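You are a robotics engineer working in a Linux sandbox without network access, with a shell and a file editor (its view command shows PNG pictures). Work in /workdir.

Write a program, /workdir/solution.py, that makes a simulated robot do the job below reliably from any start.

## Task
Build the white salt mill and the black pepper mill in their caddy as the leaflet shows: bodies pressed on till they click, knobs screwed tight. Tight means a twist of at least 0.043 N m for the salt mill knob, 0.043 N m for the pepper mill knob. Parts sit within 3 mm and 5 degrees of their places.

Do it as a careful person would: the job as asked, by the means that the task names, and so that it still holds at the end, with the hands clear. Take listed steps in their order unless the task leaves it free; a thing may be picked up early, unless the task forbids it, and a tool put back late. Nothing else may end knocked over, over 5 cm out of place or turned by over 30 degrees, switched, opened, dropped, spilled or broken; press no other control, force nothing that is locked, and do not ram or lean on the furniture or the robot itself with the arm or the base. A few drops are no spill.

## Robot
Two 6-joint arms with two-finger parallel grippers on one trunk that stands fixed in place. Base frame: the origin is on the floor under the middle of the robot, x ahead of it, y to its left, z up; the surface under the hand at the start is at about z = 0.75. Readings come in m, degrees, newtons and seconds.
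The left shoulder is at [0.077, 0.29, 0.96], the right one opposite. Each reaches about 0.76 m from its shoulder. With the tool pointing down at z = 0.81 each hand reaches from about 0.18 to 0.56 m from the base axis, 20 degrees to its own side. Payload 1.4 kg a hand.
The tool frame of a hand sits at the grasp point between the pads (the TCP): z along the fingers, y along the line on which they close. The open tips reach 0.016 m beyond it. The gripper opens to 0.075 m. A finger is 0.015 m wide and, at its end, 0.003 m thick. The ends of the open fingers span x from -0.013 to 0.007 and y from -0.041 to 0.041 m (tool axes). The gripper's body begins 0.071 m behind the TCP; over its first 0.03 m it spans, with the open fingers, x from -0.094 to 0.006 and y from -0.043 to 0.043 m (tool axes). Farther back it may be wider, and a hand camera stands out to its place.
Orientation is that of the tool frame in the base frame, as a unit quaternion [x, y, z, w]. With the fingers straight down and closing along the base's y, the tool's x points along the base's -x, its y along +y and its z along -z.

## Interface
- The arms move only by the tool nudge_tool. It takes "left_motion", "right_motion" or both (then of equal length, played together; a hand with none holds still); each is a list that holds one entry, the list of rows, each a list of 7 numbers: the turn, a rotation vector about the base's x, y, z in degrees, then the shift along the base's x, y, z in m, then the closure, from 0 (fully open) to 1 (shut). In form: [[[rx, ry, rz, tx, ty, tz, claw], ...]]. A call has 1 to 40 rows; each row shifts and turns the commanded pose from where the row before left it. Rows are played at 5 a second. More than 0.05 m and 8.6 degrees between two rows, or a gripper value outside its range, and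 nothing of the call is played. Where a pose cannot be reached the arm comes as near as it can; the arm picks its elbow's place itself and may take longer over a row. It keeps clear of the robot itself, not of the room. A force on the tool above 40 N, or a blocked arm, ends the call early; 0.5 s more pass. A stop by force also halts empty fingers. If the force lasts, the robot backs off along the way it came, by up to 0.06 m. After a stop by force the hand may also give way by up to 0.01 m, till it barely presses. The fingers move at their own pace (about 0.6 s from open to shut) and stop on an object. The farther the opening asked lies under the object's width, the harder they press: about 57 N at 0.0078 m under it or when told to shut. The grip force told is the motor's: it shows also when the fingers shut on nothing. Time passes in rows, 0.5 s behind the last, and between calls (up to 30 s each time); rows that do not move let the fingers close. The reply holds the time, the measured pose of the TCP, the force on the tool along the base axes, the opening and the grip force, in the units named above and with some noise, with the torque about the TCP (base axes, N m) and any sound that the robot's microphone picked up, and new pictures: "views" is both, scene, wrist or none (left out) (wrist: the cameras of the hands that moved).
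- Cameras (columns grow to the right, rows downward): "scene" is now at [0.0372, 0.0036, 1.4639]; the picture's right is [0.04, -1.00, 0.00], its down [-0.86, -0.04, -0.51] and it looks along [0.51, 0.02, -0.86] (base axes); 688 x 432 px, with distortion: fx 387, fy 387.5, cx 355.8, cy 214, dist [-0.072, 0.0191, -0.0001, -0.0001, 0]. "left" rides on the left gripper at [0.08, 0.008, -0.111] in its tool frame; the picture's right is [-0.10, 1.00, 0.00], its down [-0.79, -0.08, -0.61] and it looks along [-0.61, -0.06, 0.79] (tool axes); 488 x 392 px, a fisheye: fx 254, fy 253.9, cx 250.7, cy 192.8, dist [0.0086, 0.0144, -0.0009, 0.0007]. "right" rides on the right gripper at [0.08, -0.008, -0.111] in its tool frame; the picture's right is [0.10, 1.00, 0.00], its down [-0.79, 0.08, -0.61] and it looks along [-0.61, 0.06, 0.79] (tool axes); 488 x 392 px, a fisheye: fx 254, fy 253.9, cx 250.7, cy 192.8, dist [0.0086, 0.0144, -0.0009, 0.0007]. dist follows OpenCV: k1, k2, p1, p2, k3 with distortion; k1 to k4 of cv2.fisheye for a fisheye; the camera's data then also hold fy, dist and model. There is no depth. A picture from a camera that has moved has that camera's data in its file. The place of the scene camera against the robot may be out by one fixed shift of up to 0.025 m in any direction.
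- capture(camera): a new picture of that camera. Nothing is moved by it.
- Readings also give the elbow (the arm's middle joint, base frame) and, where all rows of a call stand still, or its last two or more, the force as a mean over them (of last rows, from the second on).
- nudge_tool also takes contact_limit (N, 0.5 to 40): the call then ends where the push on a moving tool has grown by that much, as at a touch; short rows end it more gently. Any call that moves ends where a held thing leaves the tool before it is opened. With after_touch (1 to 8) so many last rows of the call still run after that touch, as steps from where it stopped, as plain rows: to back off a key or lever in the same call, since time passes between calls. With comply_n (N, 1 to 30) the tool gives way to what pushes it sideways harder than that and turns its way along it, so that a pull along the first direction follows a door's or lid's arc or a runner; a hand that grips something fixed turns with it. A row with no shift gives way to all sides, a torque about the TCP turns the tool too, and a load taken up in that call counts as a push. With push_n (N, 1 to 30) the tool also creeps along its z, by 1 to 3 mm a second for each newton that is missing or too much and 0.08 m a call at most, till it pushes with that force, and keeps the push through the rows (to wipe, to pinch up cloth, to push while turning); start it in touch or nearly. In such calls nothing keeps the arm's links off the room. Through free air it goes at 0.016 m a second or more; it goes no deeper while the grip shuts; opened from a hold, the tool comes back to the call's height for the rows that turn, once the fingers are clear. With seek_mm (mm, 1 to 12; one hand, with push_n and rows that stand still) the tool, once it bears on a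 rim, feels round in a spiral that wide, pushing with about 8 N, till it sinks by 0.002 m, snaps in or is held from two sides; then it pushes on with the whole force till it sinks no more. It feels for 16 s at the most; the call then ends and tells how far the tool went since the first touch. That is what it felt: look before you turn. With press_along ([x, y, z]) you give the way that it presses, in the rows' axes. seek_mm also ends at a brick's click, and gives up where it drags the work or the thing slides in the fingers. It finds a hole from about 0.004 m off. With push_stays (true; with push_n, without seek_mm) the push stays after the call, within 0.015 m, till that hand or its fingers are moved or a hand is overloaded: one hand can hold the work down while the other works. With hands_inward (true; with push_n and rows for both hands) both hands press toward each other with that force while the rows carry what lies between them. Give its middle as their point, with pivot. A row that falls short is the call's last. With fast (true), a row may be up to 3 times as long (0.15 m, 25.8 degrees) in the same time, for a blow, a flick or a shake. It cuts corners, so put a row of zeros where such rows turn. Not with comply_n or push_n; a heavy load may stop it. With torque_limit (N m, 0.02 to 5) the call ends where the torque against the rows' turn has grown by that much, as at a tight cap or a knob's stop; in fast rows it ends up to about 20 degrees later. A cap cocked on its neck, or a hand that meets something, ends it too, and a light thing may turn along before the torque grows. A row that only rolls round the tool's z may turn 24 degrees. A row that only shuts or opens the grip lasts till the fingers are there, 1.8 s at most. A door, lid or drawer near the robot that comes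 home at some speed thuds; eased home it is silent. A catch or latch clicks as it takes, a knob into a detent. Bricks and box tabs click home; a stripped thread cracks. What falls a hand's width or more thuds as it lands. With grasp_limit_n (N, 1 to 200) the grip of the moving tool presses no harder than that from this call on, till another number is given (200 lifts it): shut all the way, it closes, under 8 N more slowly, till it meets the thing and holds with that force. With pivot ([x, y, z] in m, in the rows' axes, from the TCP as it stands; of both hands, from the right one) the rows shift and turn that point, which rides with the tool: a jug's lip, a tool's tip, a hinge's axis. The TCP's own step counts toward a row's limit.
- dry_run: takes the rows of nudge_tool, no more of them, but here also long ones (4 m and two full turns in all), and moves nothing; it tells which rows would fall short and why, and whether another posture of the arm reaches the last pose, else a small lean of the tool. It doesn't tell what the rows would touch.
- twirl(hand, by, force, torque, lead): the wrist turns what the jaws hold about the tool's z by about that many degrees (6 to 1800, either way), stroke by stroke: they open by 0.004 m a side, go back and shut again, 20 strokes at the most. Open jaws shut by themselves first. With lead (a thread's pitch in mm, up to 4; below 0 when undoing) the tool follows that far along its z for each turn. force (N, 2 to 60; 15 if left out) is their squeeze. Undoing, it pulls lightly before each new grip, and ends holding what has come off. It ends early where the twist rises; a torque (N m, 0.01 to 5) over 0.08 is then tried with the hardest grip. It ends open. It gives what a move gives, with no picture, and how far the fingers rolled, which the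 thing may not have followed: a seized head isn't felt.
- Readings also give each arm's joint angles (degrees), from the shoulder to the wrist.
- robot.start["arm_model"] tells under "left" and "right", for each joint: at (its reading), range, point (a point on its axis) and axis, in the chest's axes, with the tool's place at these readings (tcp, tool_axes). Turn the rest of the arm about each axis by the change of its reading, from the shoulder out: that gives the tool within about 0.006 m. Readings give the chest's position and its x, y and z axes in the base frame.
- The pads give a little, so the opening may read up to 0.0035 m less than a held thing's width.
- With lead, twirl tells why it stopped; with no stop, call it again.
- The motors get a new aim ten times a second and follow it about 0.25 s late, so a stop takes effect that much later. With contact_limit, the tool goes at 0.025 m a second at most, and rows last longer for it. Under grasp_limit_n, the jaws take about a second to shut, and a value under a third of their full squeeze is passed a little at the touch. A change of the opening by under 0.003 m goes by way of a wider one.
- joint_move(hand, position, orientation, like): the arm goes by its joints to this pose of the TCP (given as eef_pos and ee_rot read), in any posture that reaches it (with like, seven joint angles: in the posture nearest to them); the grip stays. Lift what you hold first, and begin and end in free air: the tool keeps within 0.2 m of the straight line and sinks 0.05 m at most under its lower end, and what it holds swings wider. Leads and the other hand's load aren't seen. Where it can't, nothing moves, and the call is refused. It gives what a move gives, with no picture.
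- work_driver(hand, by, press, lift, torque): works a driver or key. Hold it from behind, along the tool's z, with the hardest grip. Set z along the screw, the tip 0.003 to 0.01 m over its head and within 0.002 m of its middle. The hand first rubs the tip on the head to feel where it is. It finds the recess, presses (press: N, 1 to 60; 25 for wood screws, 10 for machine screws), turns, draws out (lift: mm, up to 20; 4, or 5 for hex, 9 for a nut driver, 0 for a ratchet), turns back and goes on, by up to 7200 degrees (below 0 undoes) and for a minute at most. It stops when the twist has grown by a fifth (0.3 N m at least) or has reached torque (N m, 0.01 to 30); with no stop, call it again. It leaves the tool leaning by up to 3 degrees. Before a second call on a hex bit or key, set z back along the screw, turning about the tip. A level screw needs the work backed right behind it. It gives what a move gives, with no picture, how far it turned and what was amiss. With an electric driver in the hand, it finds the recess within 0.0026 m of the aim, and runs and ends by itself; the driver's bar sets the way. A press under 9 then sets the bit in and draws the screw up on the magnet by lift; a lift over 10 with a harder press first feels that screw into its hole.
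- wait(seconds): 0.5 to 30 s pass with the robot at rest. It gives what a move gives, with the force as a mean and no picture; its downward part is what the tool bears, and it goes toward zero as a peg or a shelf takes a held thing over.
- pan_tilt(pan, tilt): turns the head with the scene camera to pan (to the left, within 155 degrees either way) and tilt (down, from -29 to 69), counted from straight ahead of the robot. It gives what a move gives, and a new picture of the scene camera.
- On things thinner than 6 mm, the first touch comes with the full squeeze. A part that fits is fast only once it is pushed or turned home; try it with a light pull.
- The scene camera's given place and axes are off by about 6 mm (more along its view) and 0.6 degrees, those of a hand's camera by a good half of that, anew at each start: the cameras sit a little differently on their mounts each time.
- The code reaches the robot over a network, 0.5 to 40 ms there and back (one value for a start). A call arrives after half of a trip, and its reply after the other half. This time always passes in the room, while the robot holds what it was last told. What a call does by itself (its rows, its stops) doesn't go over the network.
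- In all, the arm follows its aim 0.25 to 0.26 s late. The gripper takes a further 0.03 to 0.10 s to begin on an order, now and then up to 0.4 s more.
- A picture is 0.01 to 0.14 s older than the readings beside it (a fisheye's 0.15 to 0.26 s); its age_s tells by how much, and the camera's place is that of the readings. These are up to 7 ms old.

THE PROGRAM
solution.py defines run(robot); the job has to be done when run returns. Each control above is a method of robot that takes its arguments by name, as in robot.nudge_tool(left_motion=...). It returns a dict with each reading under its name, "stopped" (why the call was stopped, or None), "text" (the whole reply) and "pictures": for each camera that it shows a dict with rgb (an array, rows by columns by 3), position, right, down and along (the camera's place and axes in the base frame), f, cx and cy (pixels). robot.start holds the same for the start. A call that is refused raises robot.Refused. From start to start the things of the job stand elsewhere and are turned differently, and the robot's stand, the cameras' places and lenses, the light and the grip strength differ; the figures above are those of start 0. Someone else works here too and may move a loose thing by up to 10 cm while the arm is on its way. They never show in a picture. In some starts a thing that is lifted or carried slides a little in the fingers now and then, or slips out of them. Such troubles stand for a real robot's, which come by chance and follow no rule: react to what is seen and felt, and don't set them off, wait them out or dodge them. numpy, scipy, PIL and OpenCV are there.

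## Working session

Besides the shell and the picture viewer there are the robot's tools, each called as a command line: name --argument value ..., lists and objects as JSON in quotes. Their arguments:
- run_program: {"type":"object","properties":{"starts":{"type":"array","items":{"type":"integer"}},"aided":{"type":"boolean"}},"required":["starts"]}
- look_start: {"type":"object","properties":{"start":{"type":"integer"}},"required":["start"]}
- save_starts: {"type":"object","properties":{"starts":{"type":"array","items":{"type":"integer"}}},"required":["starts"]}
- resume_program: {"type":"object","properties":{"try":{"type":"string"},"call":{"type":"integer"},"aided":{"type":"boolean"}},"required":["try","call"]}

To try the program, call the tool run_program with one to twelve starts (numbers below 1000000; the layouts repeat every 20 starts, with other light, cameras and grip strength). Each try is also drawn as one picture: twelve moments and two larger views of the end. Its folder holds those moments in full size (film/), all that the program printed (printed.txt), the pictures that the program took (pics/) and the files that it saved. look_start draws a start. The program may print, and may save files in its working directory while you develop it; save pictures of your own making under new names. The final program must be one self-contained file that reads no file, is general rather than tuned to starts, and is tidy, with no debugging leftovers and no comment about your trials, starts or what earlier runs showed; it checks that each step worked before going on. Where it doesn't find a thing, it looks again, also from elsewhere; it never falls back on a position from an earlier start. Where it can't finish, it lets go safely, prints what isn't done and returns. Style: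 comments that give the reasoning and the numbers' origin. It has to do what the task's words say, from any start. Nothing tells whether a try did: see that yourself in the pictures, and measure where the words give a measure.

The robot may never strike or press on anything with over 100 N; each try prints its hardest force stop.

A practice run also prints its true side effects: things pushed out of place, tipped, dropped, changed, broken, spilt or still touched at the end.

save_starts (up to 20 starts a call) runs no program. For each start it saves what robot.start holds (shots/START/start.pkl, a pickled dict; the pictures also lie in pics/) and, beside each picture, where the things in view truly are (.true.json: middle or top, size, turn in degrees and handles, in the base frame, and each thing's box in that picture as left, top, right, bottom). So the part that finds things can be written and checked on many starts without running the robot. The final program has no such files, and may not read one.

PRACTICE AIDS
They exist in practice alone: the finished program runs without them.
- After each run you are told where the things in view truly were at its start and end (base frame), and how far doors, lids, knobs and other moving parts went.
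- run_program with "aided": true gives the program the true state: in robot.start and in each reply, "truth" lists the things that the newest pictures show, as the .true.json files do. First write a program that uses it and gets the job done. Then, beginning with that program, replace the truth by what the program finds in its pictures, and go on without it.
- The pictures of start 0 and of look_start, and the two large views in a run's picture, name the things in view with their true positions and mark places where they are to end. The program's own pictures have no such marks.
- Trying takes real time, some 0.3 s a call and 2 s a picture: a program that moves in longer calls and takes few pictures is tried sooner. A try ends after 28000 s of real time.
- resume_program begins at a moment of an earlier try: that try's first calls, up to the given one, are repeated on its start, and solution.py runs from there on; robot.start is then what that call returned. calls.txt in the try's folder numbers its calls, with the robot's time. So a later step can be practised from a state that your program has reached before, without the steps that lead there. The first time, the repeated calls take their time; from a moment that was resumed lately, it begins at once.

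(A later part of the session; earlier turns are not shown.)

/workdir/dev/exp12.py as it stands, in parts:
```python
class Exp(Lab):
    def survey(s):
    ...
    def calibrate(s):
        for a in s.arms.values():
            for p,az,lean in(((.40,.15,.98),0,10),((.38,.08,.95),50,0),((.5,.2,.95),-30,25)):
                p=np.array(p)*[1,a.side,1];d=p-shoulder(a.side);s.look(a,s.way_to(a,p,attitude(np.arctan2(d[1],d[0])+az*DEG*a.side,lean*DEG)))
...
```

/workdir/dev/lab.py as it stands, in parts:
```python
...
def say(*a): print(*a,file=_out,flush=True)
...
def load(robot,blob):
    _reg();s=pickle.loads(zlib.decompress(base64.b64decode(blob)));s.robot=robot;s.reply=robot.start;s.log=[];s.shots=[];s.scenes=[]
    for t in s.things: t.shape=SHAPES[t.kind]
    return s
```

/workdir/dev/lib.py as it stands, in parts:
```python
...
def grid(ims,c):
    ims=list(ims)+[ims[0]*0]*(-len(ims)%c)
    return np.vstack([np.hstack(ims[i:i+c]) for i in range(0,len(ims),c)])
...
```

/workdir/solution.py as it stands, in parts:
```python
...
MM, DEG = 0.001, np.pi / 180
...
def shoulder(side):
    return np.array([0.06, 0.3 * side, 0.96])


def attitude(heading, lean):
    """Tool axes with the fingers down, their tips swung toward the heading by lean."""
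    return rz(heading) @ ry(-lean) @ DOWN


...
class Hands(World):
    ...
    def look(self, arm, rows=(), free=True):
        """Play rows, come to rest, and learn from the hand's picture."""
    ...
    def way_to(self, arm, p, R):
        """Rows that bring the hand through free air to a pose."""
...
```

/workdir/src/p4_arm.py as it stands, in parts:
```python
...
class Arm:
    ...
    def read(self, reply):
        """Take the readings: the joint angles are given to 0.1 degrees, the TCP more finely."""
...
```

```bash
cd /workdir && cat src/p9_job.py
```

```text
# ---------------------------------------------------------------- the job

MILLS = ("salt", "pepper")
PITCH = 0.8 * MM
TIGHT = 0.043


class Job(Hands):
    # ------------------------------------------------ places

    def part(self, mill, kind):
        return next(t for t in self.things if (t.mill, t.kind) == (mill, kind))

    def axis(self, mill, height=0.0):
        """The point of a mill's axis this high over its foot's lower end."""
        foot = self.part(mill, "foot")
        if foot.home:
            return foot.pose()[0] + UP * height
        caddy = self.part(None, "caddy")
        p, R = caddy.pose()
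        return p + R @ [*caddy.shape.wells[MILLS.index(mill)], caddy.shape.floor + height]

    def tip(self, mill, height):
        """The point this high on the upright through the shaft's tip."""
        p, R = self.part(mill, "shaft").pose()
        return p + R[:, 2] * SHAPES["shaft"].height + UP * (height - TIP)

    def built(self, mill):
        return [t for t in self.things if t.mill == mill and t.home] + [self.part(None, "caddy")]

    def pick_table(self, thing, p):
        opening = min(PARTS[thing.kind].width + 0.022, 0.075)
        return Stand(p, SPINS, (0, 0.02, 0.045), opening, self.room([thing])).table(self.arms.values(), thing.kind)

    def mill_table(self, thing, rises, opening, leans=LEANS):
        own = self.built(thing.mill)
        stand = Stand(self.axis(thing.mill), SPINS, rises, opening, self.room([thing, *own]), Room(self.clutter, own))
        return stand.table(self.arms.values(), thing.kind, leans)

    # ------------------------------------------------ bringing a part to its mill

    def fetch(self, thing):
        """Take a part with a grip that also suits its mill; returns the arm. Where there is
        none, the part is first set down at a place that is handier."""
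        part, arms = PARTS[thing.kind], list(self.arms.values())
        pick = self.pick_table(thing, thing.pose()[0])
        put = self.mill_table(thing, np.linspace(part.seat, part.high, 4), part.width + 0.012)
        if thing.kind == "head":
            put = over_span(put, 9)
        cost, hand, lean, first, last = best_grip(pick, put)
        if cost > 3 and thing.kind != "shaft" and self.hand_over(thing, pick, put, cost):
            cost, hand, lean, first, last = best_grip(self.pick_table(thing, thing.pose()[0]), put)
        if np.isinf(cost):
            raise Setback(f"no grip brings the {thing.name} to its mill")
        self.take(arms[hand], thing, grip_on(thing.kind, LEANS[lean]), SPINS[first])
        self.heading = YAWS[last]
        return arms[hand]

    def hand_over(self, thing, pick, put, cost):
        """Move a part to a free place on the table, if that makes its way easier than cost."""
        places = np.array([(x, y, TABLE) for x in np.arange(0.27, 0.56, 0.035) for y in np.arange(-0.25, 0.26, 0.035)])
        places = places[self.room([thing]).clearance(places[:, None] + OUTWARD[::8] * 0.03 + UP * 0.003) >= 0.022]
        best = None
        for p in sorted(places, key=lambda p: np.hypot(p[0] - 0.36, p[1] - 0.2 * thing.pose()[0][1]))[:14]:
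            table = self.pick_table(thing, p)
            plan = best_grip(pick, table)
            total = plan[0] + best_grip(table, put)[0] + 1.5
            if total < cost:
                cost, best = total, (p, *plan[1:])
        if best is None:
            return False
        p, hand, lean, first, last = best
        arm = list(self.arms.values())[hand]
        self.take(arm, thing, grip_on(thing.kind, LEANS[lean]), SPINS[first])
        self.heading = YAWS[last]
        self.carry(arm, p + UP * 0.03)
        self.lower(arm, p + UP * 0.006)
        self.lower(arm, p - UP * 0.002, touch=True)
        p = thing.pose()[0]
        self.let_go(arm, 0.02)
        thing.attach(None, [*p[:2], TABLE], np.eye(3), spread(np.array([1.5, 1.5, 0]), 0))
        self.rise(arm, 0.045)
        return True

    def carry(self, arm, p):
        self.look(arm, self.way_to(arm, *self.upright(arm, p, self.heading)))

    def lower(self, arm, p, touch=False):
        """Bring the held part straight to p; slowly where it may touch something."""
        path = arm.line(*self.upright(arm, p, self.heading), step=0.003 if touch else 0.011)
        return self.look(arm, arm.rows(path), free=not touch)

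    def aim(self, arm, place, across=0.5, short=0.0):
        """Bring the held part onto the shoulder's arc through place(), so far short of it."""
        point = arm.held.local()[0]
        slant = arm.arc(point) / arm.arc(point)[2]
        limits = spread(np.array([across, across, 1.8]), np.array([1.2, 1.2, 3]))
        self.steer(arm, lambda: self.upright(arm, place() + short * slant, self.heading), point, limits, slant=slant)

    def height(self, thing):
        return thing.pose()[0][2] - self.axis(thing.mill)[2]

    def nod(self, arm, height):
        """Bring the held part to a height by the shoulder alone. Joints that move together
        break loose at different moments, which throws the part aside; one joint can't."""
        way = height - self.height(arm.held)
        angles = np.linspace(0, way / arm.arc(arm.held.local()[0])[2], int(abs(way) / 0.003) + 2)[1:]
        return self.look(arm, arm.rows(arm.posture() + np.outer(angles, np.eye(6)[1])), free=False)

    def enter(self, arm, line, mouth, depth):
        """Line the held part up over a narrow mouth at this height on line(mill, height), and
        lower it in by depth. If it lands on the rim it is lifted and lined up anew, and later
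        tried 1 mm to various sides."""
        thing = arm.held
        self.lower(arm, line(thing.mill, mouth + 0.008))
        for k in range(9):
            aside = (k > 1) * MM * rz(2.4 * k)[0]
            self.aim(arm, lambda: line(thing.mill, mouth) + aside, short=0.0045)
            self.nod(arm, mouth - depth)
            if self.height(thing) < mouth - depth / 2:
                return
            self.stir(thing.mill)
            self.nod(arm, mouth + 0.005)
        raise Setback(f"the {thing.name} doesn't go in")

    def stir(self, mill):
        """A touch may shift a mill in its well, and the caddy on the table."""
        self.belief.loosen(self.part(mill, "foot").block, spread(np.array([0.5, 0.5, 0]), 0) * self.part(mill, "foot").home)
        self.belief.loosen(self.part(None, "caddy").block, spread(np.array([0.3, 0.3, 0]), np.array([0, 0, 0.3])))

    def leave(self, arm, play, rise, gap=0.012):
        """Let go of a part on its seat, where it has this much play (mm), and draw the hand up."""
        thing, height = arm.held, self.height(arm.held)
        p, seat = thing.pose()[0], PARTS[thing.kind].seat
        self.let_go(arm, gap)
        if thing.kind == "foot":
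            thing.attach(None, [*p[:2], p[2] - height], np.eye(3), spread(np.array([play, play, 0.3]), 0))
        else:
            tilt = np.array([0.3, 0.3, 0]) * (thing.kind == "shaft")
            thing.attach(self.part(thing.mill, "foot"), UP * max(seat, min(height, seat + 0.0045) * (thing.kind == "knob")),
                         np.eye(3), spread(np.array([play, play, 0.4]), tilt))
        thing.home = True
        self.stir(thing.mill)
        return self.rise(arm, rise)

    # ------------------------------------------------ the leaflet's steps

    def fit_foot(self, arm, mill):
        self.enter(arm, self.axis, 0.0074, 0.007)
        self.leave(arm, 1.0, 0.04)

    def fit_shaft(self, arm, mill):
        self.enter(arm, self.axis, 0.0146, 0.007)
        self.lower(arm, self.axis(mill, 0.003), touch=True)
        self.leave(arm, 0.3, 0.085, 0.022)

    def fit_ring(self, arm, mill):
        self.aim(arm, lambda: self.tip(mill, TIP + 0.01), 1.5)
        self.lower(arm, self.axis(mill, 0.085))
        self.lower(arm, self.axis(mill, 0.045))
        self.enter(arm, self.axis, 0.0196, 0.005)
        self.leave(arm, 0.5, 0.13)

    def fit_spring(self, arm, mill):
        self.enter(arm, self.tip, TIP, 0.006)
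        self.lower(arm, self.axis(mill, 0.11))
        self.lower(arm, self.axis(mill, 0.07))
        self.lower(arm, self.axis(mill, 0.033))
        self.leave(arm, 1.2, 0.12)

    def fit_body(self, arm, mill):
        self.aim(arm, lambda: self.tip(mill, TIP + 0.01), 1.5)
        self.lower(arm, self.axis(mill, 0.085))
        self.heard = ""
        self.enter(arm, self.axis, 0.03, 0.009)
        self.lower(arm, self.axis(mill, 0.012), touch=True)
        for force in (4, 9, 15):
            self.press(arm, force)
            if "snap" in self.heard or "click" in self.heard:
                break
        else:
            raise Setback(f"the {mill} body didn't click")
        self.leave(arm, 0.2, 0.065)

    def fit_head(self, arm, mill):
        head = arm.held
        self.enter(arm, self.tip, TIP, 0.007)
        for step in (0, 1, 1, 1, -0.5, -1, -1):
            if step:
                self.heading -= step * 22.5 * DEG
                self.play(arm, arm.rows(arm.line(*self.upright(arm, self.tip(mill, 0.124), self.heading))))
                self.aim(arm, lambda: self.tip(mill, 0.123), 0.8)
            self.lower(arm, self.tip(mill, 0.113), touch=True)
            if self.height(head) < 0.117:
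                break
        else:
            raise Setback(f"the {mill} head doesn't go over the shaft's square")
        self.enter(arm, self.axis, 0.1, 0.007)
        self.press(arm, 2)
        self.leave(arm, 0.5, 0.055)

    def fit_knob(self, arm, mill):
        self.enter(arm, self.tip, TIP, 0.007)
        self.press(arm, 2)
        self.leave(arm, 0.5, 0.04)

    # ------------------------------------------------ screwing

    def knob_table(self, knob):
        return self.mill_table(knob, PARTS["knob"].seat + np.array([0, 0.02, 0.05]), 0.03)

    def start_strokes(self, arm, knob, stroke):
        lean, first, count = stroke
        if not count:
            raise Setback(f"no room to turn the {knob.name}")
        self.grip, self.headings = grip_on("knob", LEANS[lean]), YAWS[first] - YAWS[:count + 1]
        self.surround(arm, knob, self.grip, SPINS[first], 0.03)

    def swing(self, arm, knob, headings, push=0.0):
        """Rows that swing the hand round the knob's axis."""
        path = [arm.posture_for(*tool_at(self.grip, knob.pose()[0], rz(a))) for a in headings]
        return arm.rows(path, push, self.grip[0])

    def swing_back(self, arm, knob):
        self.look(arm, self.swing(arm, knob, self.headings[-2::-1]))
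        self.steer(arm, lambda: tool_at(self.grip, knob.pose()[0], rz(self.headings[0])), PAD, spread(1.0, 3), 2)

    def run_down(self, mill):
        """Turn the knob down its thread with one hand. Once it is down the head turns along."""
        knob = self.part(mill, "knob")
        strokes = [widest_stroke(table) for table in self.knob_table(knob)]
        arm, stroke = max(zip(self.arms.values(), strokes), key=lambda pair: pair[1][2] - 4 * pair[0].resting)
        self.start_strokes(arm, knob, stroke)
        sweep = self.headings[0] - self.headings[-1]
        count = int(np.ceil(1.15 * 0.0055 / PITCH * 2 * np.pi / sweep))
        for k in range(count):
            if k:
                self.swing_back(arm, knob)
            self.shut(arm, knob, 12)
            self.play(arm, self.swing(arm, knob, self.headings[1:], 1.5))
            self.let_go(arm, 0.010)
            knob.p[2] = max(knob.p[2] - 0.9 * PITCH * sweep / (2 * np.pi), PARTS["knob"].seat)
            self.belief.loosen(knob.block, spread(np.array([0.1, 0.1, 0.15]), 0))
            self.stir(mill)
        self.rise(arm, 0.05)

    def plan_tightening(self, mill):
        """The best pair: one hand lying nearly level round the head, the other turning the knob."""
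        head, knob, arms = self.part(mill, "head"), self.part(mill, "knob"), list(self.arms.values())
        leans, own = np.array([70, 80, 90]) * DEG, self.built(mill)
        tables = self.mill_table(head, PARTS["head"].seat + np.array([0, 0.02, 0.05]), 0.07, leans)
        plans = []
        for holder, table in zip(arms, tables):
            # It is least in the way when it points at the other arm's shoulder.
            way = shoulder(-holder.side) - head.pose()[0]
            table = table + 0.5 * wrap(YAWS - np.arctan2(way[1], way[0])) ** 2
            for costs, lean in zip(table, leans):
                if np.isinf(costs.min()):
                    continue
                grip, spin = grip_on("head", lean), SPINS[costs.argmin()]
                pieces = holder.pieces(holder.posture_for(*tool_at(grip, head.pose()[0], spin)), 0.05)
                room = Room(self.clutter, [t for t in self.things if t.known and t not in own], pieces)
                stand = Stand(knob.pose()[0], SPINS, (0, 0.02, 0.05), 0.03, room, Room(self.clutter, own))
                stroke = widest_stroke(stand.table([self.other(holder)], "knob")[0])
                plans.append((min(stroke[2], 10) - 2 * costs.min() - 0.5 * abs(LEANS[stroke[0]]) / (10 * DEG), holder, grip, spin, stroke))
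        if not plans:
            raise Setback(f"no hand can hold the {head.name}")
        return max(plans, key=lambda plan: plan[0])[1:]

    def twist(self, arm, knob):
        """Swing the hand clockwise; returns the torque about the knob's axis against it."""
        self.play(arm, self.swing(arm, knob, self.headings[1:]) + arm.still(2))
        return arm.moment[2]

    def tighten(self, mill):
        head, knob = self.part(mill, "head"), self.part(mill, "knob")
        holder, grip, spin, stroke = self.plan_tightening(mill)
        arm = self.other(holder)
        self.surround(holder, head, grip, spin, 0.07)
        self.shut(holder, head, 25)
        holder.steadying = True
        self.stir(mill)
        self.start_strokes(arm, knob, stroke)
        self.torque_up(arm, knob)
        self.rise(arm, 0.05)
        self.rest(arm)
        holder.steadying = False
        self.let_go(holder, 0.025)
        self.rise(holder, 0.05)

    # ------------------------------------------------ the whole job

    def fit(self, thing):
        arm = self.fetch(thing)
        self.carry(arm, self.axis(thing.mill, PARTS[thing.kind].high))
        getattr(self, "fit_" + thing.kind)(arm, thing.mill)

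    def back_off(self):
        for arm in self.arms.values():
            if not arm.resting:
                arm.open_to(0.075)
                self.play(arm, arm.still(3))
                if arm.held:
                    arm.held.attach(None, *arm.held.pose(), spread(3, 0))
                arm.held, arm.steadying = None, False
                self.rise(arm, 0.05)
                self.rest(arm)

    def attempt(self, step, *arguments):
        for left in range(4, -1, -1):
            try:
                return step(*arguments)
            except Setback as setback:
                self.note_setback(setback)
                if not left:
                    raise
                self.back_off()
                self.survey()

    def build(self):
        self.survey()
        self.calibrate()
        for kind in PARTS:
            for mill in MILLS:
                self.attempt(self.fit, self.part(mill, kind))
        for mill in MILLS:
            self.attempt(self.run_down, mill)
        for mill in MILLS:
            self.attempt(self.tighten, mill)
        for arm in self.arms.values():
            if not arm.resting:
                self.rest(arm)
```

```bash
cd /workdir && cat dev/lab.py dev/exp12.py dev/mock.py dev/lib.py build.sh dev/tries.py dev/relerr.py dev/track.py show.py zoom.py
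```

```text
import pickle, time, base64, zlib, traceback
np.set_printoptions(precision=1,suppress=True,linewidth=200)
def _reg():
    import types,sys
    m=types.ModuleType(__name__);m.__dict__.update(globals());sys.modules[__name__]=m
_out=open('log.txt','w')
def say(*a): print(*a,file=_out,flush=True)
def _traced(name):
    def f(s,*a,**k):
        say('%s(%s) [%d t%.0f]'%(name,' '.join(getattr(x,'name',x) for x in a if isinstance(x,(str,Thing,Arm))),s.calls,s.reply['time']));t=time.process_time()
        r=getattr(super(Lab,s),name)(*a,**k)
        if name in('fit','tighten','run_down'): say(' done',name,'cpu %.0f'%(time.process_time()-t));s.mark(name)
        return r
    return f
class Lab(Job):
    def __init__(s,robot):
        _reg();super().__init__(robot);s.log=[robot.start];s.calls=0;s.truth={};s.shots=[];s.scenes=[];s.springs=None;s.note(robot.start)
    def __getstate__(s): return {k:v for k,v in s.__dict__.items() if k not in('robot','log','view','reply','shots','scenes')}
    for _n in('fit','tighten','run_down','hand_over','take','carry','enter','leave','back_off','rest','let_go','press','nod'): locals()[_n]=_traced(_n)
    def call(s,tool,**a):
        r=super().call(tool,**a);s.calls+=1;s.log.append(dict(r,tool=tool,args=a,pictures=None));s.note(r)
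        extra=[l for l in r['text'].split('\n') if l and not l.startswith(('left_','right_','time','chest','head pan','left joints','right joints','pictures'))]
        if r['stopped'] or extra: say('   >>',s.calls,r['stopped'],extra)
        if 'scene' in r.get('pictures',{}): s.scenes.append(dict(call=s.calls,reply=r,pieces=[a.pieces() for a in s.arms.values()]))
        return r
    def note(s,r):
        for t in r.get('truth',[]):
            n=t['name']
            if n=='mill spring':
                sp=[u for u in s.things if u.kind=='spring' and u.known]
                if len(sp)<2: continue
                n=min(sp,key=lambda u:np.linalg.norm(u.pose()[0]-t['centre'])).name
            elif n.split()[0] in('salt','pepper'): n=n.split()[0]+' '+n.split()[-1]
            elif n in('mill caddy','shaft holder'): n=n.split()[-1]
            else: continue
            old=s.truth.get(n);s.truth[n]=dict(t,call=s.calls)
            th=next((u for u in s.things if u.name==n),None)
            if old and th and not isinstance(th.parent,Arm) and (np.linalg.norm(np.subtract(old['centre'],t['centre']))>.004 or abs(old['tilt']-t['tilt'])>4):
                say('   MOVED',n,old['call'],s.calls,np.array(old['centre'])*1000,np.array(t['centre'])*1000,'tilt',old['tilt'],t['tilt'])
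    def mark(s,name):
        say('MARK',name,s.calls,s.reply['time']);pickle.dump(s,open(f'state_{s.calls}.pkl','wb'))
    def note_setback(s,e):
        say('SETBACK',s.calls,e);print('SETBACK',s.calls,e)
        if 'no grip' in str(e): raise RuntimeError
    def save(s):
        for sh in s.shots: sh['free']=cv2.imencode('.png',sh['free'])[1];sh['pic']=dict(sh['pic'],rgb=None)
        pickle.dump(s.log,open('log.pkl','wb'));pickle.dump(s.shots,open('shots.pkl','wb'));pickle.dump(s.scenes,open('scenes.pkl','wb'))
    watch=None
    def surround(s,arm,thing,grip,spin,opening):
        s.watch=thing;say('surround',arm.name,thing.name,'lean %.0f yaw %.0f'%(-np.arctan2(grip[1][0,2],-grip[1][2,2])/DEG,np.arctan2(spin[1,0],spin[0,0])/DEG),'[%d]'%s.calls);return super().surround(arm,thing,grip,spin,opening)
    def see(s,a):
        p0,R0=a.pose();t0=time.process_time();sup=super().see(a);p1,R1=a.pose();t=a.held or s.watch
        say(' look',s.calls,a.name[0],(p1-p0)*1000,turn_vector(R1@R0.T)/DEG,'lag%.1f w%.1f cpu%.1f'%(a.lag()/DEG,a.opening*1000,time.process_time()-t0),' '.join('%s%s:%d'%((u.mill or '')[:1],u.kind[:2],v*100) for u,v in sup.items() if v<.4 or u is t),s.tell(t) if t else '')
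        s.shots.append(dict(call=s.calls,hand=a.name,pic=s.reply['pictures'][a.name],cam=a.camera.pose(),tool=a.pose(),opening=a.opening,things={t.name:t.pose() for t in s.things if t.known},truth=dict(s.truth),free=s.view.free,held=a.held and a.held.name,sup={u.name:v for u,v in sup.items()}))
        return sup
    def err(s,t):
        p,R=t.pose();return (p+R[:,2]*t.shape.height/2-s.truth[t.name]['centre'])*1000
    def tell(s,t):
        if t.name not in s.truth: return ''
        u=s.truth[t.name];R=t.pose()[1];out='| %s'%t.name
        if u['call']!=s.calls: return out+' OLD'
        out+=' err %s tilt %d/%.1f'%(s.err(t),u['tilt'],np.arccos(min(1,R[2,2]))/DEG)
        if isinstance(t.parent,Arm):
            p,A=t.parent.pose();out+=' inhand %s'%((u['centre']-p)@A*1000)
        f=s.truth.get(t.mill+' foot')
        if t.kind!='foot' and s.part(t.mill,'foot').home and np.hypot(*np.subtract(u['centre'],f['centre'])[:2])<.02:
            out+=' rel %s'%((np.subtract(u['centre'],f['centre'])-UP*(t.shape.height-.019)/2)*1000)
        return out
    def steer(s,*a,**k):
        c=s.calls;m=super().steer(*a,**k);say('  steer',s.calls-c,m[:3]*1000,m[3:]/DEG);return m
    def yaws(s,mill): return ' '.join('%s %d%s z%.0f t%d'%(k,s.truth[mill+' '+k]['yaw'],'' if s.truth[mill+' '+k]['call']==s.calls else '?',s.truth[mill+' '+k]['centre'][2]*1000,s.truth[mill+' '+k]['tilt']) for k in('knob','shaft','head','body','foot'))
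    def swing_back(s,arm,knob):
        super().swing_back(arm,knob);say('  yaws',s.yaws(knob.mill))
    def start_strokes(s,arm,knob,stroke):
        say('strokes',arm.name,'lean %.0f first %.0f sweep %.0f'%(LEANS[stroke[0]]/DEG,stroke[1]*7.5,stroke[2]*7.5));super().start_strokes(arm,knob,stroke)
def load(robot,blob):
    _reg();s=pickle.loads(zlib.decompress(base64.b64decode(blob)));s.robot=robot;s.reply=robot.start;s.log=[];s.shots=[];s.scenes=[]
    for t in s.things: t.shape=SHAPES[t.kind]
    return s
class Exp(Lab):
    def survey(s):
        first=not s.things
        for a in s.arms.values():
            if not a.resting: s.play(a,a.rows([a.posture_for(REST*[1,a.side,1],DOWN)]));a.resting=True
        r=s.call('capture',camera='scene') if False else s.call('pan_tilt',pan=0,tilt=52)
        if first:
            s.things=[Thing(s.belief,k) for k in('caddy','holder')]+[Thing(s.belief,k,m) for k in PARTS for m in MILLS]
            sp=sorted((t for t in r['truth'] if t['name']=='mill spring'),key=lambda t:-t['centre'][1])
            for m,t in zip(MILLS,sp): s.truth[m+' spring']=dict(t,call=s.calls)
            if 'holder' not in s.truth:
                a,b=s.truth['salt shaft'],s.truth['pepper shaft'];s.truth['holder']=dict(a,centre=list(np.add(a['centre'],b['centre'])/2*[1,1,0]+[0,0,.7555]),foot_top_z=[.75,.762])
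            s.clutter[Room.cell(np.array([.79,0]))[0]:]=1.1
            for t in r['truth']:
                if not any(w in t['name'] for w in('mill','salt','pepper','holder')):
                    say('other',t['name'],t['centre'],t['size']);c=np.array(t['centre']);h=max(t['size'][:2])/2
                    a,b=Room.cell(c-h),Room.cell(c+h);s.clutter[a[0]:b[0],a[1]:b[1]]=t['foot_top_z'][1]
        for t in s.things:
            u=s.truth.get(t.name)
            if u is None: say('not in view',t.name);continue
            if t.home or t.known and (u['call']!=s.calls or np.linalg.norm(s.err(t))<3): continue
            if u['tilt']>10: raise RuntimeError(f'{t.name} lies tilted {u}')
            say('found',t.name,u['centre'],u['yaw'])
            t.attach(None,[*(u['centre'][:2]+s.rng.normal(0,.0012,2)),u['foot_top_z'][0]],rz(u['yaw']*DEG),spread(np.array([1.5,1.5,0]),np.array([0,0,.7 if t.mill is None else 0])))
    def calibrate(s):
        for a in s.arms.values():
            for p,az,lean in(((.40,.15,.98),0,10),((.38,.08,.95),50,0),((.5,.2,.95),-30,25)):
                p=np.array(p)*[1,a.side,1];d=p-shoulder(a.side);s.look(a,s.way_to(a,p,attitude(np.arctan2(d[1],d[0])+az*DEG*a.side,lean*DEG)))
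    def torque_up(s,arm,knob):
        def tell(tag): say(' twist',tag,'M',np.array(arm.moment)*100,'F',arm.force,'lag',(inverse(arm.side,*arm.aim)-arm.q)/DEG,'w%.1f g%.1f'%(arm.opening*1000,s.reply[arm.name+'_grasp_force']),'holder M',s.other(arm).moment*100)
        s.twist(arm,knob);tell('open')
        for force in (4,4,4,6,8,8) if knob.mill=='salt' else (4,4,6,8,12,20,30,45,60):
            s.swing_back(arm,knob);s.shut(arm,knob,force);s.twist(arm,knob);tell(force);s.let_go(arm,.01)
        s.swing_back(arm,knob);s.twist(arm,knob);tell('open')
def run(robot):
    s=Exp(robot)
    try: s.build()
    except Exception as e: say(traceback.format_exc());print('FAILED',s.calls,repr(e)[:200])
    finally: s.save()
# kinematics-only dry run of an experiment: python3 dev/mock.py START
import sys,pickle,json,glob,os
src=open('/workdir/solution.py').read();st=int(sys.argv[1]);os.makedirs(f'/tmp/mock{st}',exist_ok=True);os.chdir(f'/tmp/mock{st}');exec(compile(src,'/workdir/solution.py','exec'))
class Mock:
    class Refused(Exception): pass
    def __init__(s):
        s.start=pickle.load(open(f'/workdir/shots/{st}/start.pkl','rb'));s.t=0;s.width=0
        T={}
        for f in glob.glob(f'/workdir/shots/{st}/pics/*.true.json'):
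            for t in json.load(open(f))['things']: T[t['name'],tuple(t['centre'])]=t
        s.start['truth']=s.truth=[t for t in T.values()]
        for n in('salt mill knob','pepper mill knob','mill spring'):
            if sum(t['name']==n for t in s.truth)<1+(n=='mill spring'): s.truth.append(dict(name=n,centre=[.26,.2-len(n)*.03+.2,.758],tilt=0,yaw=0,foot_top_z=[.75,.767],size=[.02]*3));print('added',n)
        s.pose={h:[np.array(s.start[h+'_eef_pos']),Rotation.from_quat(s.start[h+'_ee_rot']).as_matrix()] for h in SIDE};s.w={h:.075 for h in SIDE}
    def reply(s):
        r=dict(stopped=None,text='heard: snap',time=round(s.t,1),pictures=s.start['pictures'],truth=s.truth if s.t<8 else [])
        for h,(p,R) in s.pose.items():
            q=inverse(SIDE[h],p,R);assert leeway(q)>-6*DEG,('reach',h,p,q/DEG)
            a=q/DEG*[-SIDE[h],1,1,1,SIDE[h],SIDE[h]]+[0,0,90,90,90,0]
            r.update({h+'_eef_pos':p,h+'_ee_rot':Rotation.from_matrix(R).as_quat(),h+'_joint angles':np.insert(a,2,0),h+'_grip_width':s.w[h],h+'_grasp_force':0,h+'_force':[0,0,0],h+'_moment':[0,0,0]})
        return r
    def nudge_tool(s,left_motion=None,right_motion=None,pivot=None,**k):
        for h,m in(('left',left_motion),('right',right_motion)):
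            if m:
                assert 1<=len(m[0])<=40;s.t+=.5+.2*len(m[0])
                for row in m[0]:
                    assert np.linalg.norm(row[:3])<=24 and np.linalg.norm(row[3:6])<=.05 and 0<=row[6]<=1
                    s.pose[h][0]=s.pose[h][0]+row[3:6];s.pose[h][1]=turn(np.array(row[:3])*DEG)@s.pose[h][1]
                    if any(row[:6]) or row[6]<1 or 'grasp_limit_n' in k: s.w[h]=.075*(1-row[6]) if row[6]<1 else s.width
        return s.reply()
    def __getattr__(s,n): return lambda **k:s.reply()
Arm.FRICTION=Arm.FRICTION*0;Arm.BY_LOAD=Arm.BY_LOAD*0;Arm.HANG=Arm.HANG*0
def _see(s,a): s.view=View(s.reply['pictures'][a.name],a.camera);return {}
World.see=_see
_t=Hands.shut
def _shut(s,a,t,*x,**k): s.robot.width=PARTS[t.kind].width;_t(s,a,t,*x,**k)
Hands.shut=_shut
Lab.mark=lambda s,n:say('MARK',n,s.calls,s.reply['time']);Lab.save=lambda s:None;Lab.yaws=lambda s,m:''
def _ns(s,e): raise RuntimeError(e)
Lab.note_setback=_ns
run(Mock())
# loads the sources into this namespace, with dev helpers
import glob,pickle,time,sys,os
for _f in sorted(glob.glob('/workdir/src/p[0-9]*.py')): exec(compile(open(_f).read(),_f,'exec'))
np.set_printoptions(precision=2,suppress=True,linewidth=200)
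def draw(view,things,solids,scale=2,mask=True):
    im=cv2.resize(view.rgb[...,::-1],None,fx=scale,fy=scale,interpolation=cv2.INTER_CUBIC)
    for t in things:
        p,R=t.pose()
        for q in view.project(outline(view,t.shape,p,R,solids,gap=max(.5,4/scale))[0]@R.T+p):
            x,y=np.round((q+.5)*scale-.5).astype(int);im[y,x]=(0,255,0)
    if mask:
        m=cv2.resize(view.free,None,fx=scale,fy=scale,interpolation=cv2.INTER_NEAREST);im[cv2.morphologyEx(m,cv2.MORPH_GRADIENT,np.ones((2,2)))>0]=(255,0,255)
    return im
def grid(ims,c):
    ims=list(ims)+[ims[0]*0]*(-len(ims)%c)
    return np.vstack([np.hstack(ims[i:i+c]) for i in range(0,len(ims),c)])
class Fixed:
    def __init__(s,p,R,kind=None): s.pp=(p,R);s.shape=SHAPES.get(kind)
    def pose(s): return s.pp
def shot_view(sh):
    v=View(sh['pic'],Fixed(*sh['cam']));v.free=sh['free'];return v
def shot_things(sh): return {n:Fixed(*p,n.split()[-1]) for n,p in sh['things'].items()}
def shot_image(sh,scale=2,overlay=True):
    v=shot_view(sh);T=shot_things(sh).values()
    im=draw(v,T if overlay else [],[(t.shape,*t.pose()) for t in T],scale,mask=overlay);cv2.putText(im,str(sh['call']),(10,30),0,1,(0,255,255),2);return im
@lru_cache(40)
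def pic_files(run):
    L=pickle.load(open(run+'/log.pkl','rb'));out={}
    for h in SIDE:
        files=sorted(glob.glob(f'{run}/pics/*_{h}.png'),key=lambda f:int(os.path.basename(f).split('_')[0]))[1:]
        calls=[k for k,r in enumerate(L) if k and r['args'].get('views')=='wrist' and h+'_motion' in r['args']]
        assert len(files)==len(calls),(len(files),len(calls))
        out.update({(k,h):f for k,f in zip(calls,files)})
    return out
class Shots(dict):
    def __init__(s,run):
        s.run=glob.glob(f'/workdir/runs/{run}*')[0];s.update({sh['call']:sh for sh in pickle.load(open(s.run+'/shots.pkl','rb'))})
    def full(s,call):
        sh=dict(s[call])
        if sh['pic']['rgb'] is None:
            sh['pic']=dict(sh['pic'],rgb=cv2.imread(pic_files(s.run)[call,sh['hand']])[...,::-1].copy());sh['free']=cv2.imdecode(sh['free'],0)
        return sh
#!/bin/bash
# usage: build.sh extra files...
cat src/p[0-9]*.py "$@" > solution.py
import sys,glob,re
from collections import defaultdict
D=defaultdict(list)
for f in sorted(glob.glob(f'/workdir/runs/{sys.argv[1]}*/log.txt')):
    st=f.split('start')[1].split('/')[0];kind=None;n=None;e=0
    def close(ok=True):
        global n
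        if n is not None: D[kind,e].append('%s:%d%s'%(st,(n+1)//2,'' if ok else 'X'));n=None
    for l in open(f):
        if l.startswith('fit('): close();kind=l[4:].split(')')[0].split()[1];e=0
        elif l.startswith('enter('): close();n=0;e+=1
        elif l.startswith('nod(') and n is not None: n+=1
        elif l.startswith('SETBACK'): close("go in" not in l)
    close()
for k,v in D.items(): print(k,' '.join(v))
# error of the held part relative to its target, along / across the camera's level view direction
exec(open('/workdir/dev/lib.py').read())
from collections import defaultdict
pre=sys.argv[1];rows=defaultdict(list)
for d in sorted(glob.glob(f'/workdir/runs/{pre}_start*')):
    S=Shots(os.path.basename(d));cur=None
    for c,sh in S.items():
        n=sh['held']
        if not n: cur=None;continue
        mill,kind=n.split();T=sh['truth']
        tg='caddy' if kind=='foot' else mill+(' body' if kind in('head','knob') else ' foot')
        if n not in T or T[n]['call']!=c: continue
        def err(n):
            p,R=sh['things'][n];return (p+R[:,2]*SHAPES[n.split()[-1]].height/2-T[n]['centre'])*1000
        p,R=sh['things'][n];f=sh['things'][mill+' foot' if kind!='foot' else 'caddy'][0]
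        if np.hypot(*(p-f)[:2])>(.05 if kind=='foot' else .01): continue
        ray=unit(p+R[:,2]*SHAPES[kind].height/2-sh['cam'][0]);h=unit(ray*[1,1,0]);B=np.array([h,np.cross(UP,h),UP])
        if cur is None: cur=[];rows[kind].append((d.split('start')[1],n,c,np.degrees(np.arcsin(-ray[2])),cur))
        cur.append(np.r_[B@err(n),B@err(tg)])
for k,v in rows.items():
    print(k)
    for st,n,c,el,cur in v:
        m=np.mean(cur,0);print('  %2s %-6s %4d el%3.0f n%2d  part %s  target %s  rel %s'%(st,n.split()[0],c,el,len(cur),m[:3].round(1),m[3:].round(1),(m[:3]-m[3:]).round(1))) if k in sys.argv[2:] else 0
    M=np.array([np.mean(c[-1],0) for c in v]);print('  mean part',M[:,:3].mean(0),'target',M[:,3:].mean(0),'rel',(M[:,:3]-M[:,3:]).mean(0),'sd',(M[:,:3]-M[:,3:]).std(0))
exec(open('/workdir/dev/lib.py').read())
S=Shots(sys.argv[1]);a,b=int(sys.argv[2]),int(sys.argv[3]);names=[n.replace('_',' ') for n in sys.argv[4:]]
np.set_printoptions(precision=1)
for c,sh in S.items():
    if a<=c<=b:
        out='%d %s'%(c,sh['hand'][0])
        for n in names:
            u=sh['truth'][n];p,R=sh['things'][n];e=(p+R[:,2]*SHAPES[n.split()[-1]].height/2-u['centre'])*1000
            out+=' | %s%s t%d y%d e%s s%d'%((np.array(u['centre'])*1000).round().astype(int),'' if u['call']==c else '?',u['tilt'],u['yaw'],e,100*sh['sup'].get(n,-.01))
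        print(out)
exec(open('/workdir/dev/lib.py').read())
import argparse
ap=argparse.ArgumentParser();ap.add_argument('run');ap.add_argument('calls',type=int,nargs='*');ap.add_argument('-s',type=int,default=2);ap.add_argument('-c',type=int,default=2);ap.add_argument('--crop');ap.add_argument('--raw',action='store_true');ap.add_argument('-g',type=float,default=1)
a=ap.parse_args();S=Shots(a.run);S=[S.full(c) for c in a.calls if c in S];ims=[]
for sh in S:
    if sh['call'] in a.calls:
        im=shot_image(sh,a.s,not a.raw)
        if a.crop: x0,y0,x1,y1=[int(x)*a.s for x in a.crop.split(',')];im=im[y0:y1,x0:x1].copy();cv2.putText(im,str(sh['call']),(10,30),0,1,(0,255,255),2)
        ims.append(((im/255)**a.g*255).astype(np.uint8))
cv2.imwrite('/workdir/tmp/a.png',grid(ims,a.c))
# zoom.py RUN:call:thing ...  -> undistorted close-ups centred on a thing (axis upright)
exec(open('/workdir/dev/lib.py').read())
import argparse
ap=argparse.ArgumentParser();ap.add_argument('items',nargs='*');ap.add_argument('-c',type=int,default=3);ap.add_argument('-n',type=int,default=440);ap.add_argument('-w',type=float,default=0);ap.add_argument('-z',type=float,default=-1);ap.add_argument('-o',action='store_true');ap.add_argument('-g',type=float,default=1)
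a=ap.parse_args();ims=[];C={}
for it in a.items:
    run,calls,name=it.split(':')
    if run not in C: C[run]=Shots(run)
    for call in calls.split(','):
      for sh in [C[run].full(int(call))]:
        v=shot_view(sh);T=shot_things(sh);t=T[name.replace('_',' ')];p,R=t.pose()
        c=p+R[:,2]*(t.shape.height/2 if a.z<0 else a.z*MM);w=a.w*MM or 2.6*max(t.shape.radius,t.shape.height/2)
        f=unit(c-v.p);x=unit(np.cross(f,R[:,2]));y=np.cross(f,x);s=(np.arange(a.n)+.5)/a.n*w-w/2
        uv=v.project((c+s[None,:,None]*x+s[:,None,None]*y).reshape(-1,3)).reshape(a.n,a.n,2).astype(np.float32)
        im=cv2.remap(v.rgb[...,::-1],uv[...,0],uv[...,1],cv2.INTER_CUBIC);im=((im/255)**a.g*255).astype(np.uint8)
        if a.o:
            for u in T.values():
                P,Q=u.pose();X=outline(v,u.shape,P,Q,[(k.shape,*k.pose()) for k in T.values()],gap=.8)[0]@Q.T+P-v.p
                X=X/(X@f)[:,None]*np.linalg.norm(c-v.p)
                for i,j in zip((X@x/w+.5)*a.n,(X@y/w+.5)*a.n):
                    if 0<=i<a.n and 0<=j<a.n: im[int(j),int(i)]=(0,255,0)
        cv2.putText(im,'%s:%s el%.0f d%.0f'%(run,call,np.degrees(np.arcsin(-f@R[:,2])),np.linalg.norm(c-v.p)*1000),(5,18),0,.55,(0,255,255),1);ims.append(im)
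cv2.imwrite('/workdir/tmp/a.png',grid(ims,min(a.c,len(ims))))
```

```bash
cd /workdir && export OMP_NUM_THREADS=1 && cat > tmp/sc.py <<'E'
exec(open('/workdir/dev/lib.py').read())
import sys
ims=[]
for d in sys.argv[1:]:
    S=pickle.load(open(glob.glob(f'runs/{d}/scenes.pkl')[0],'rb'))
    print(d,[s['call'] for s in S])
    ims.append(cv2.resize(S[0]['reply']['pictures']['scene']['rgb'][...,::-1],None,fx=1.4,fy=1.4,interpolation=cv2.INTER_CUBIC))
print({k:v for k,v in S[0]['reply']['pictures']['scene'].items() if k!='rgb'})
for t in S[0]['reply']['truth']: print(t)
cv2.imwrite('tmp/a.png',grid(ims,2))
E
ls runs | tr '\n' ' '; python3 tmp/sc.py 020_start0 020_start1 020_start2 020_start3
```

```text
002_start3 003_start12 003_start3 003_start4 004_start4 005_start4 006_start4 007_start4 008_start0 009_start4 010_start4 011_start4 011_start7 012_start4 013_start4 014_start0 014_start4 015_start4 016_start4 017_start4 018_start4 019_start0 019_start1 019_start2 019_start3 019_start5 019_start6 020_start0 020_start1 020_start10 020_start2 020_start3 020_start5 020_start6 020_start7 020_start8 020_start9 020_start0 [3, 230, 381, 445]
020_start1 [3, 226]
020_start2 [3, 121, 146, 156, 310, 379, 451, 523]
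020_start3 [3, 129, 187, 306, 369, 440, 504]
{'position': array([ 0.05, -0.  ,  1.48]), 'right': array([-0., -1.,  0.]), 'down': array([-0.79,  0.  , -0.62]), 'along': array([ 0.62, -0.  , -0.79]), 'f': 306.7, 'cx': 355.8, 'cy': 214.0, 'fy': 307.1, 'dist': array([-0.07,  0.02, -0.  , -0.  ,  0.  ]), 'model': 'radial', 'age_s': 0.024}
{'name': 'mill caddy', 'centre': [0.553, -0.242, 0.759], 'size': [0.168, 0.084, 0.018], 'yaw': -169.0, 'tilt': 0, 'foot_top_z': [0.75, 0.768]}
{'name': 'salt mill foot', 'centre': [0.557, 0.29, 0.759], 'size': [0.052, 0.052, 0.019], 'yaw': 177.0, 'tilt': 0, 'foot_top_z': [0.75, 0.769]}
{'name': 'salt grinder shaft', 'centre': [0.488, -0.002, 0.819], 'size': [0.022, 0.022, 0.134], 'yaw': -96.0, 'tilt': 0, 'foot_top_z': [0.752, 0.886]}
{'name': 'salt grinder ring', 'centre': [0.611, 0.176, 0.757], 'size': [0.037, 0.037, 0.014], 'yaw': 111.0, 'tilt': 0, 'foot_top_z': [0.75, 0.764]}
{'name': 'mill spring', 'centre': [0.598, 0.08, 0.758], 'size': [0.013, 0.013, 0.016], 'yaw': -75.0, 'tilt': 0, 'foot_top_z': [0.75, 0.766]}
{'name': 'salt mill head', 'centre': [0.372, 0.019, 0.767], 'size': [0.048, 0.048, 0.034], 'yaw': 129.0, 'tilt': 0, 'foot_top_z': [0.75, 0.784]}
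{'name': 'pepper mill foot', 'centre': [0.309, -0.133, 0.759], 'size': [0.052, 0.052, 0.019], 'yaw': -108.0, 'tilt': 0, 'foot_top_z': [0.75, 0.769]}
{'name': 'pepper grinder shaft', 'centre': [0.482, -0.061, 0.819], 'size': [0.022, 0.022, 0.134], 'yaw': -96.0, 'tilt': 0, 'foot_top_z': [0.752, 0.886]}
{'name': 'pepper grinder ring', 'centre': [0.395, -0.254, 0.757], 'size': [0.037, 0.037, 0.014], 'yaw': -99.0, 'tilt': 0, 'foot_top_z': [0.75, 0.764]}
{'name': 'mill spring', 'centre': [0.507, -0.158, 0.758], 'size': [0.013, 0.013, 0.016], 'yaw': -58.0, 'tilt': 0, 'foot_top_z': [0.75, 0.766]}
{'name': 'pepper mill head', 'centre': [0.407, 0.131, 0.767], 'size': [0.048, 0.048, 0.034], 'yaw': 76.0, 'tilt': 0, 'foot_top_z': [0.75, 0.784]}
{'name': 'salt mill body', 'centre': [0.392, -0.08, 0.794], 'size': [0.052, 0.052, 0.088], 'yaw': 176.0, 'tilt': 0, 'foot_top_z': [0.75, 0.838]}
{'name': 'salt mill knob', 'centre': [0.523, 0.161, 0.758], 'size': [0.02, 0.02, 0.017], 'yaw': -135.0, 'tilt': 0, 'foot_top_z': [0.75, 0.767]}
{'name': 'pepper mill body', 'centre': [0.475, -0.371, 0.794], 'size': [0.052, 0.052, 0.088], 'yaw': 23.0, 'tilt': 0, 'foot_top_z': [0.75, 0.838]}
{'name': 'pepper mill knob', 'centre': [0.562, -0.332, 0.758], 'size': [0.02, 0.02, 0.017], 'yaw': -13.0, 'tilt': 0, 'foot_top_z': [0.75, 0.767]}
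```

View /workdir/tmp/a.png

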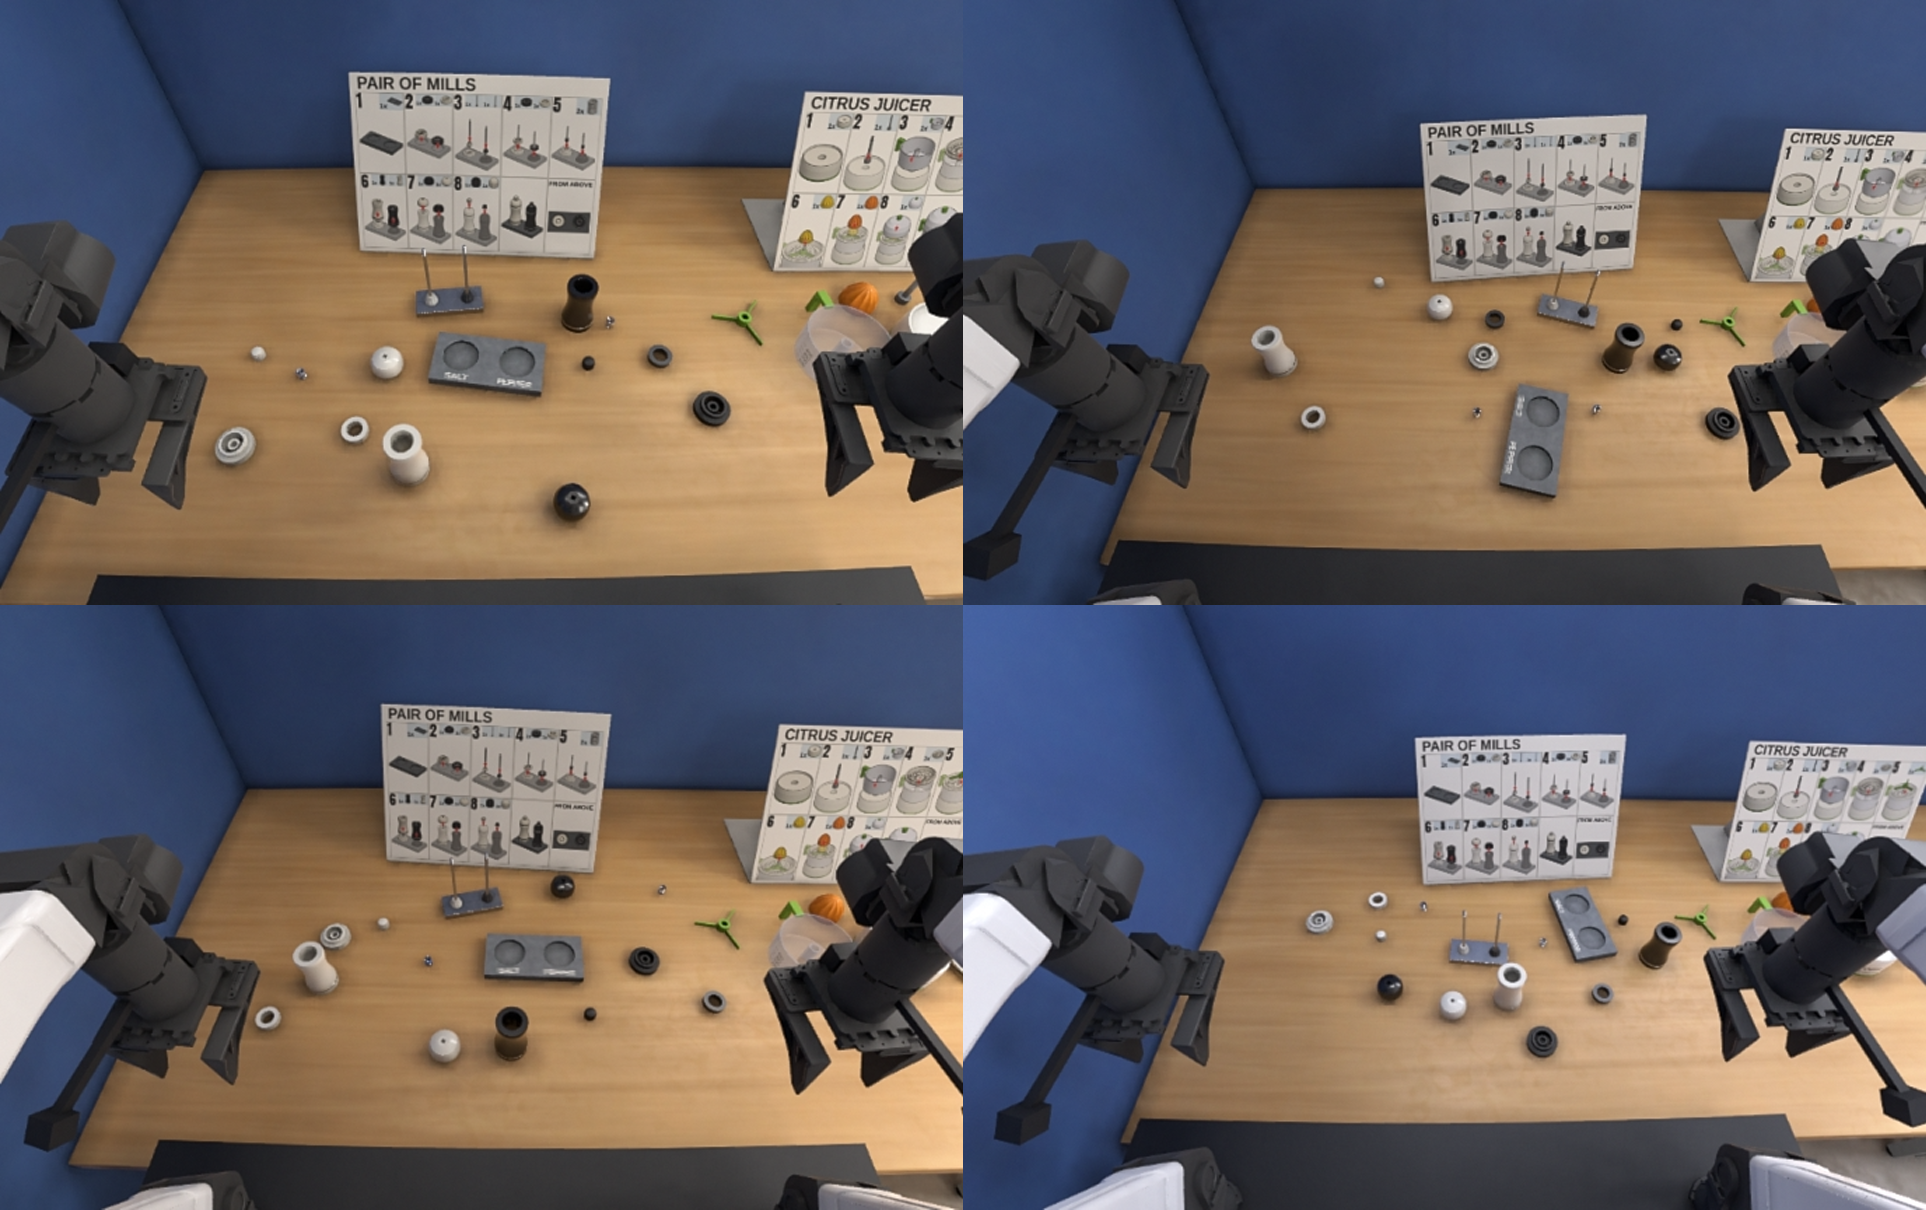

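```bash
cd /workdir && cat > dev/exp13.py <<'E'
class Exp2(Exp):
    def call(s,tool,**a):
        r=super().call(tool,**a);s.all.append(dict(r,tool=tool,args=a));return r
    def build(s):
        s.all=[s.robot.start];s.survey();s.calibrate()
        for a in list(s.arms.values())[::-1]:
            for p,az,lean in(((.42,.30,1.0),10,0),((.52,.12,1.0),-50,10),((.30,.05,1.0),0,-10)):
                p=np.array(p)*[1,a.side,1];d=p-shoulder(a.side)
                try: s.look(a,s.way_to(a,p,attitude(np.arctan2(d[1],d[0])+az*DEG*a.side,lean*DEG)))
                except Setback as e: print(e,p)
    def save(s):
        pickle.dump(s.all,open('all.pkl','wb'));super().save()
def run(robot):
    s=Exp2(robot)
    try: s.build()
    except Exception as e: say(traceback.format_exc());print('FAILED',s.calls,repr(e)[:200])
    finally: s.save()
E
cat tmp/src_020/p[0-9]*.py dev/lab.py dev/exp12.py dev/exp13.py > solution.py; export OMP_NUM_THREADS=1; python3 dev/mock.py 3; tail -5 /tmp/mock3/log.txt; df -h /workdir | tail -1
```

```text
no clear way for the right hand [ 0.5 -0.1  1. ]
no clear way for the right hand [ 0.3 -0.1  1. ]
no clear way for the left hand [0.5 0.1 1. ]
no clear way for the left hand [0.3 0.1 1. ]
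 look 11 r [0. 0. 0.] [0. 0. 0.] lag0.0 w75.0 cpu0.0  
rest(right) [11 t25]
   >> 12 None ['heard: snap']
   >> 13 None ['heard: snap']
 look 13 l [0. 0. 0.] [0. 0. 0.] lag0.0 w75.0 cpu0.0  
/dev/vda        252G  3.7G   78G   5% /
```

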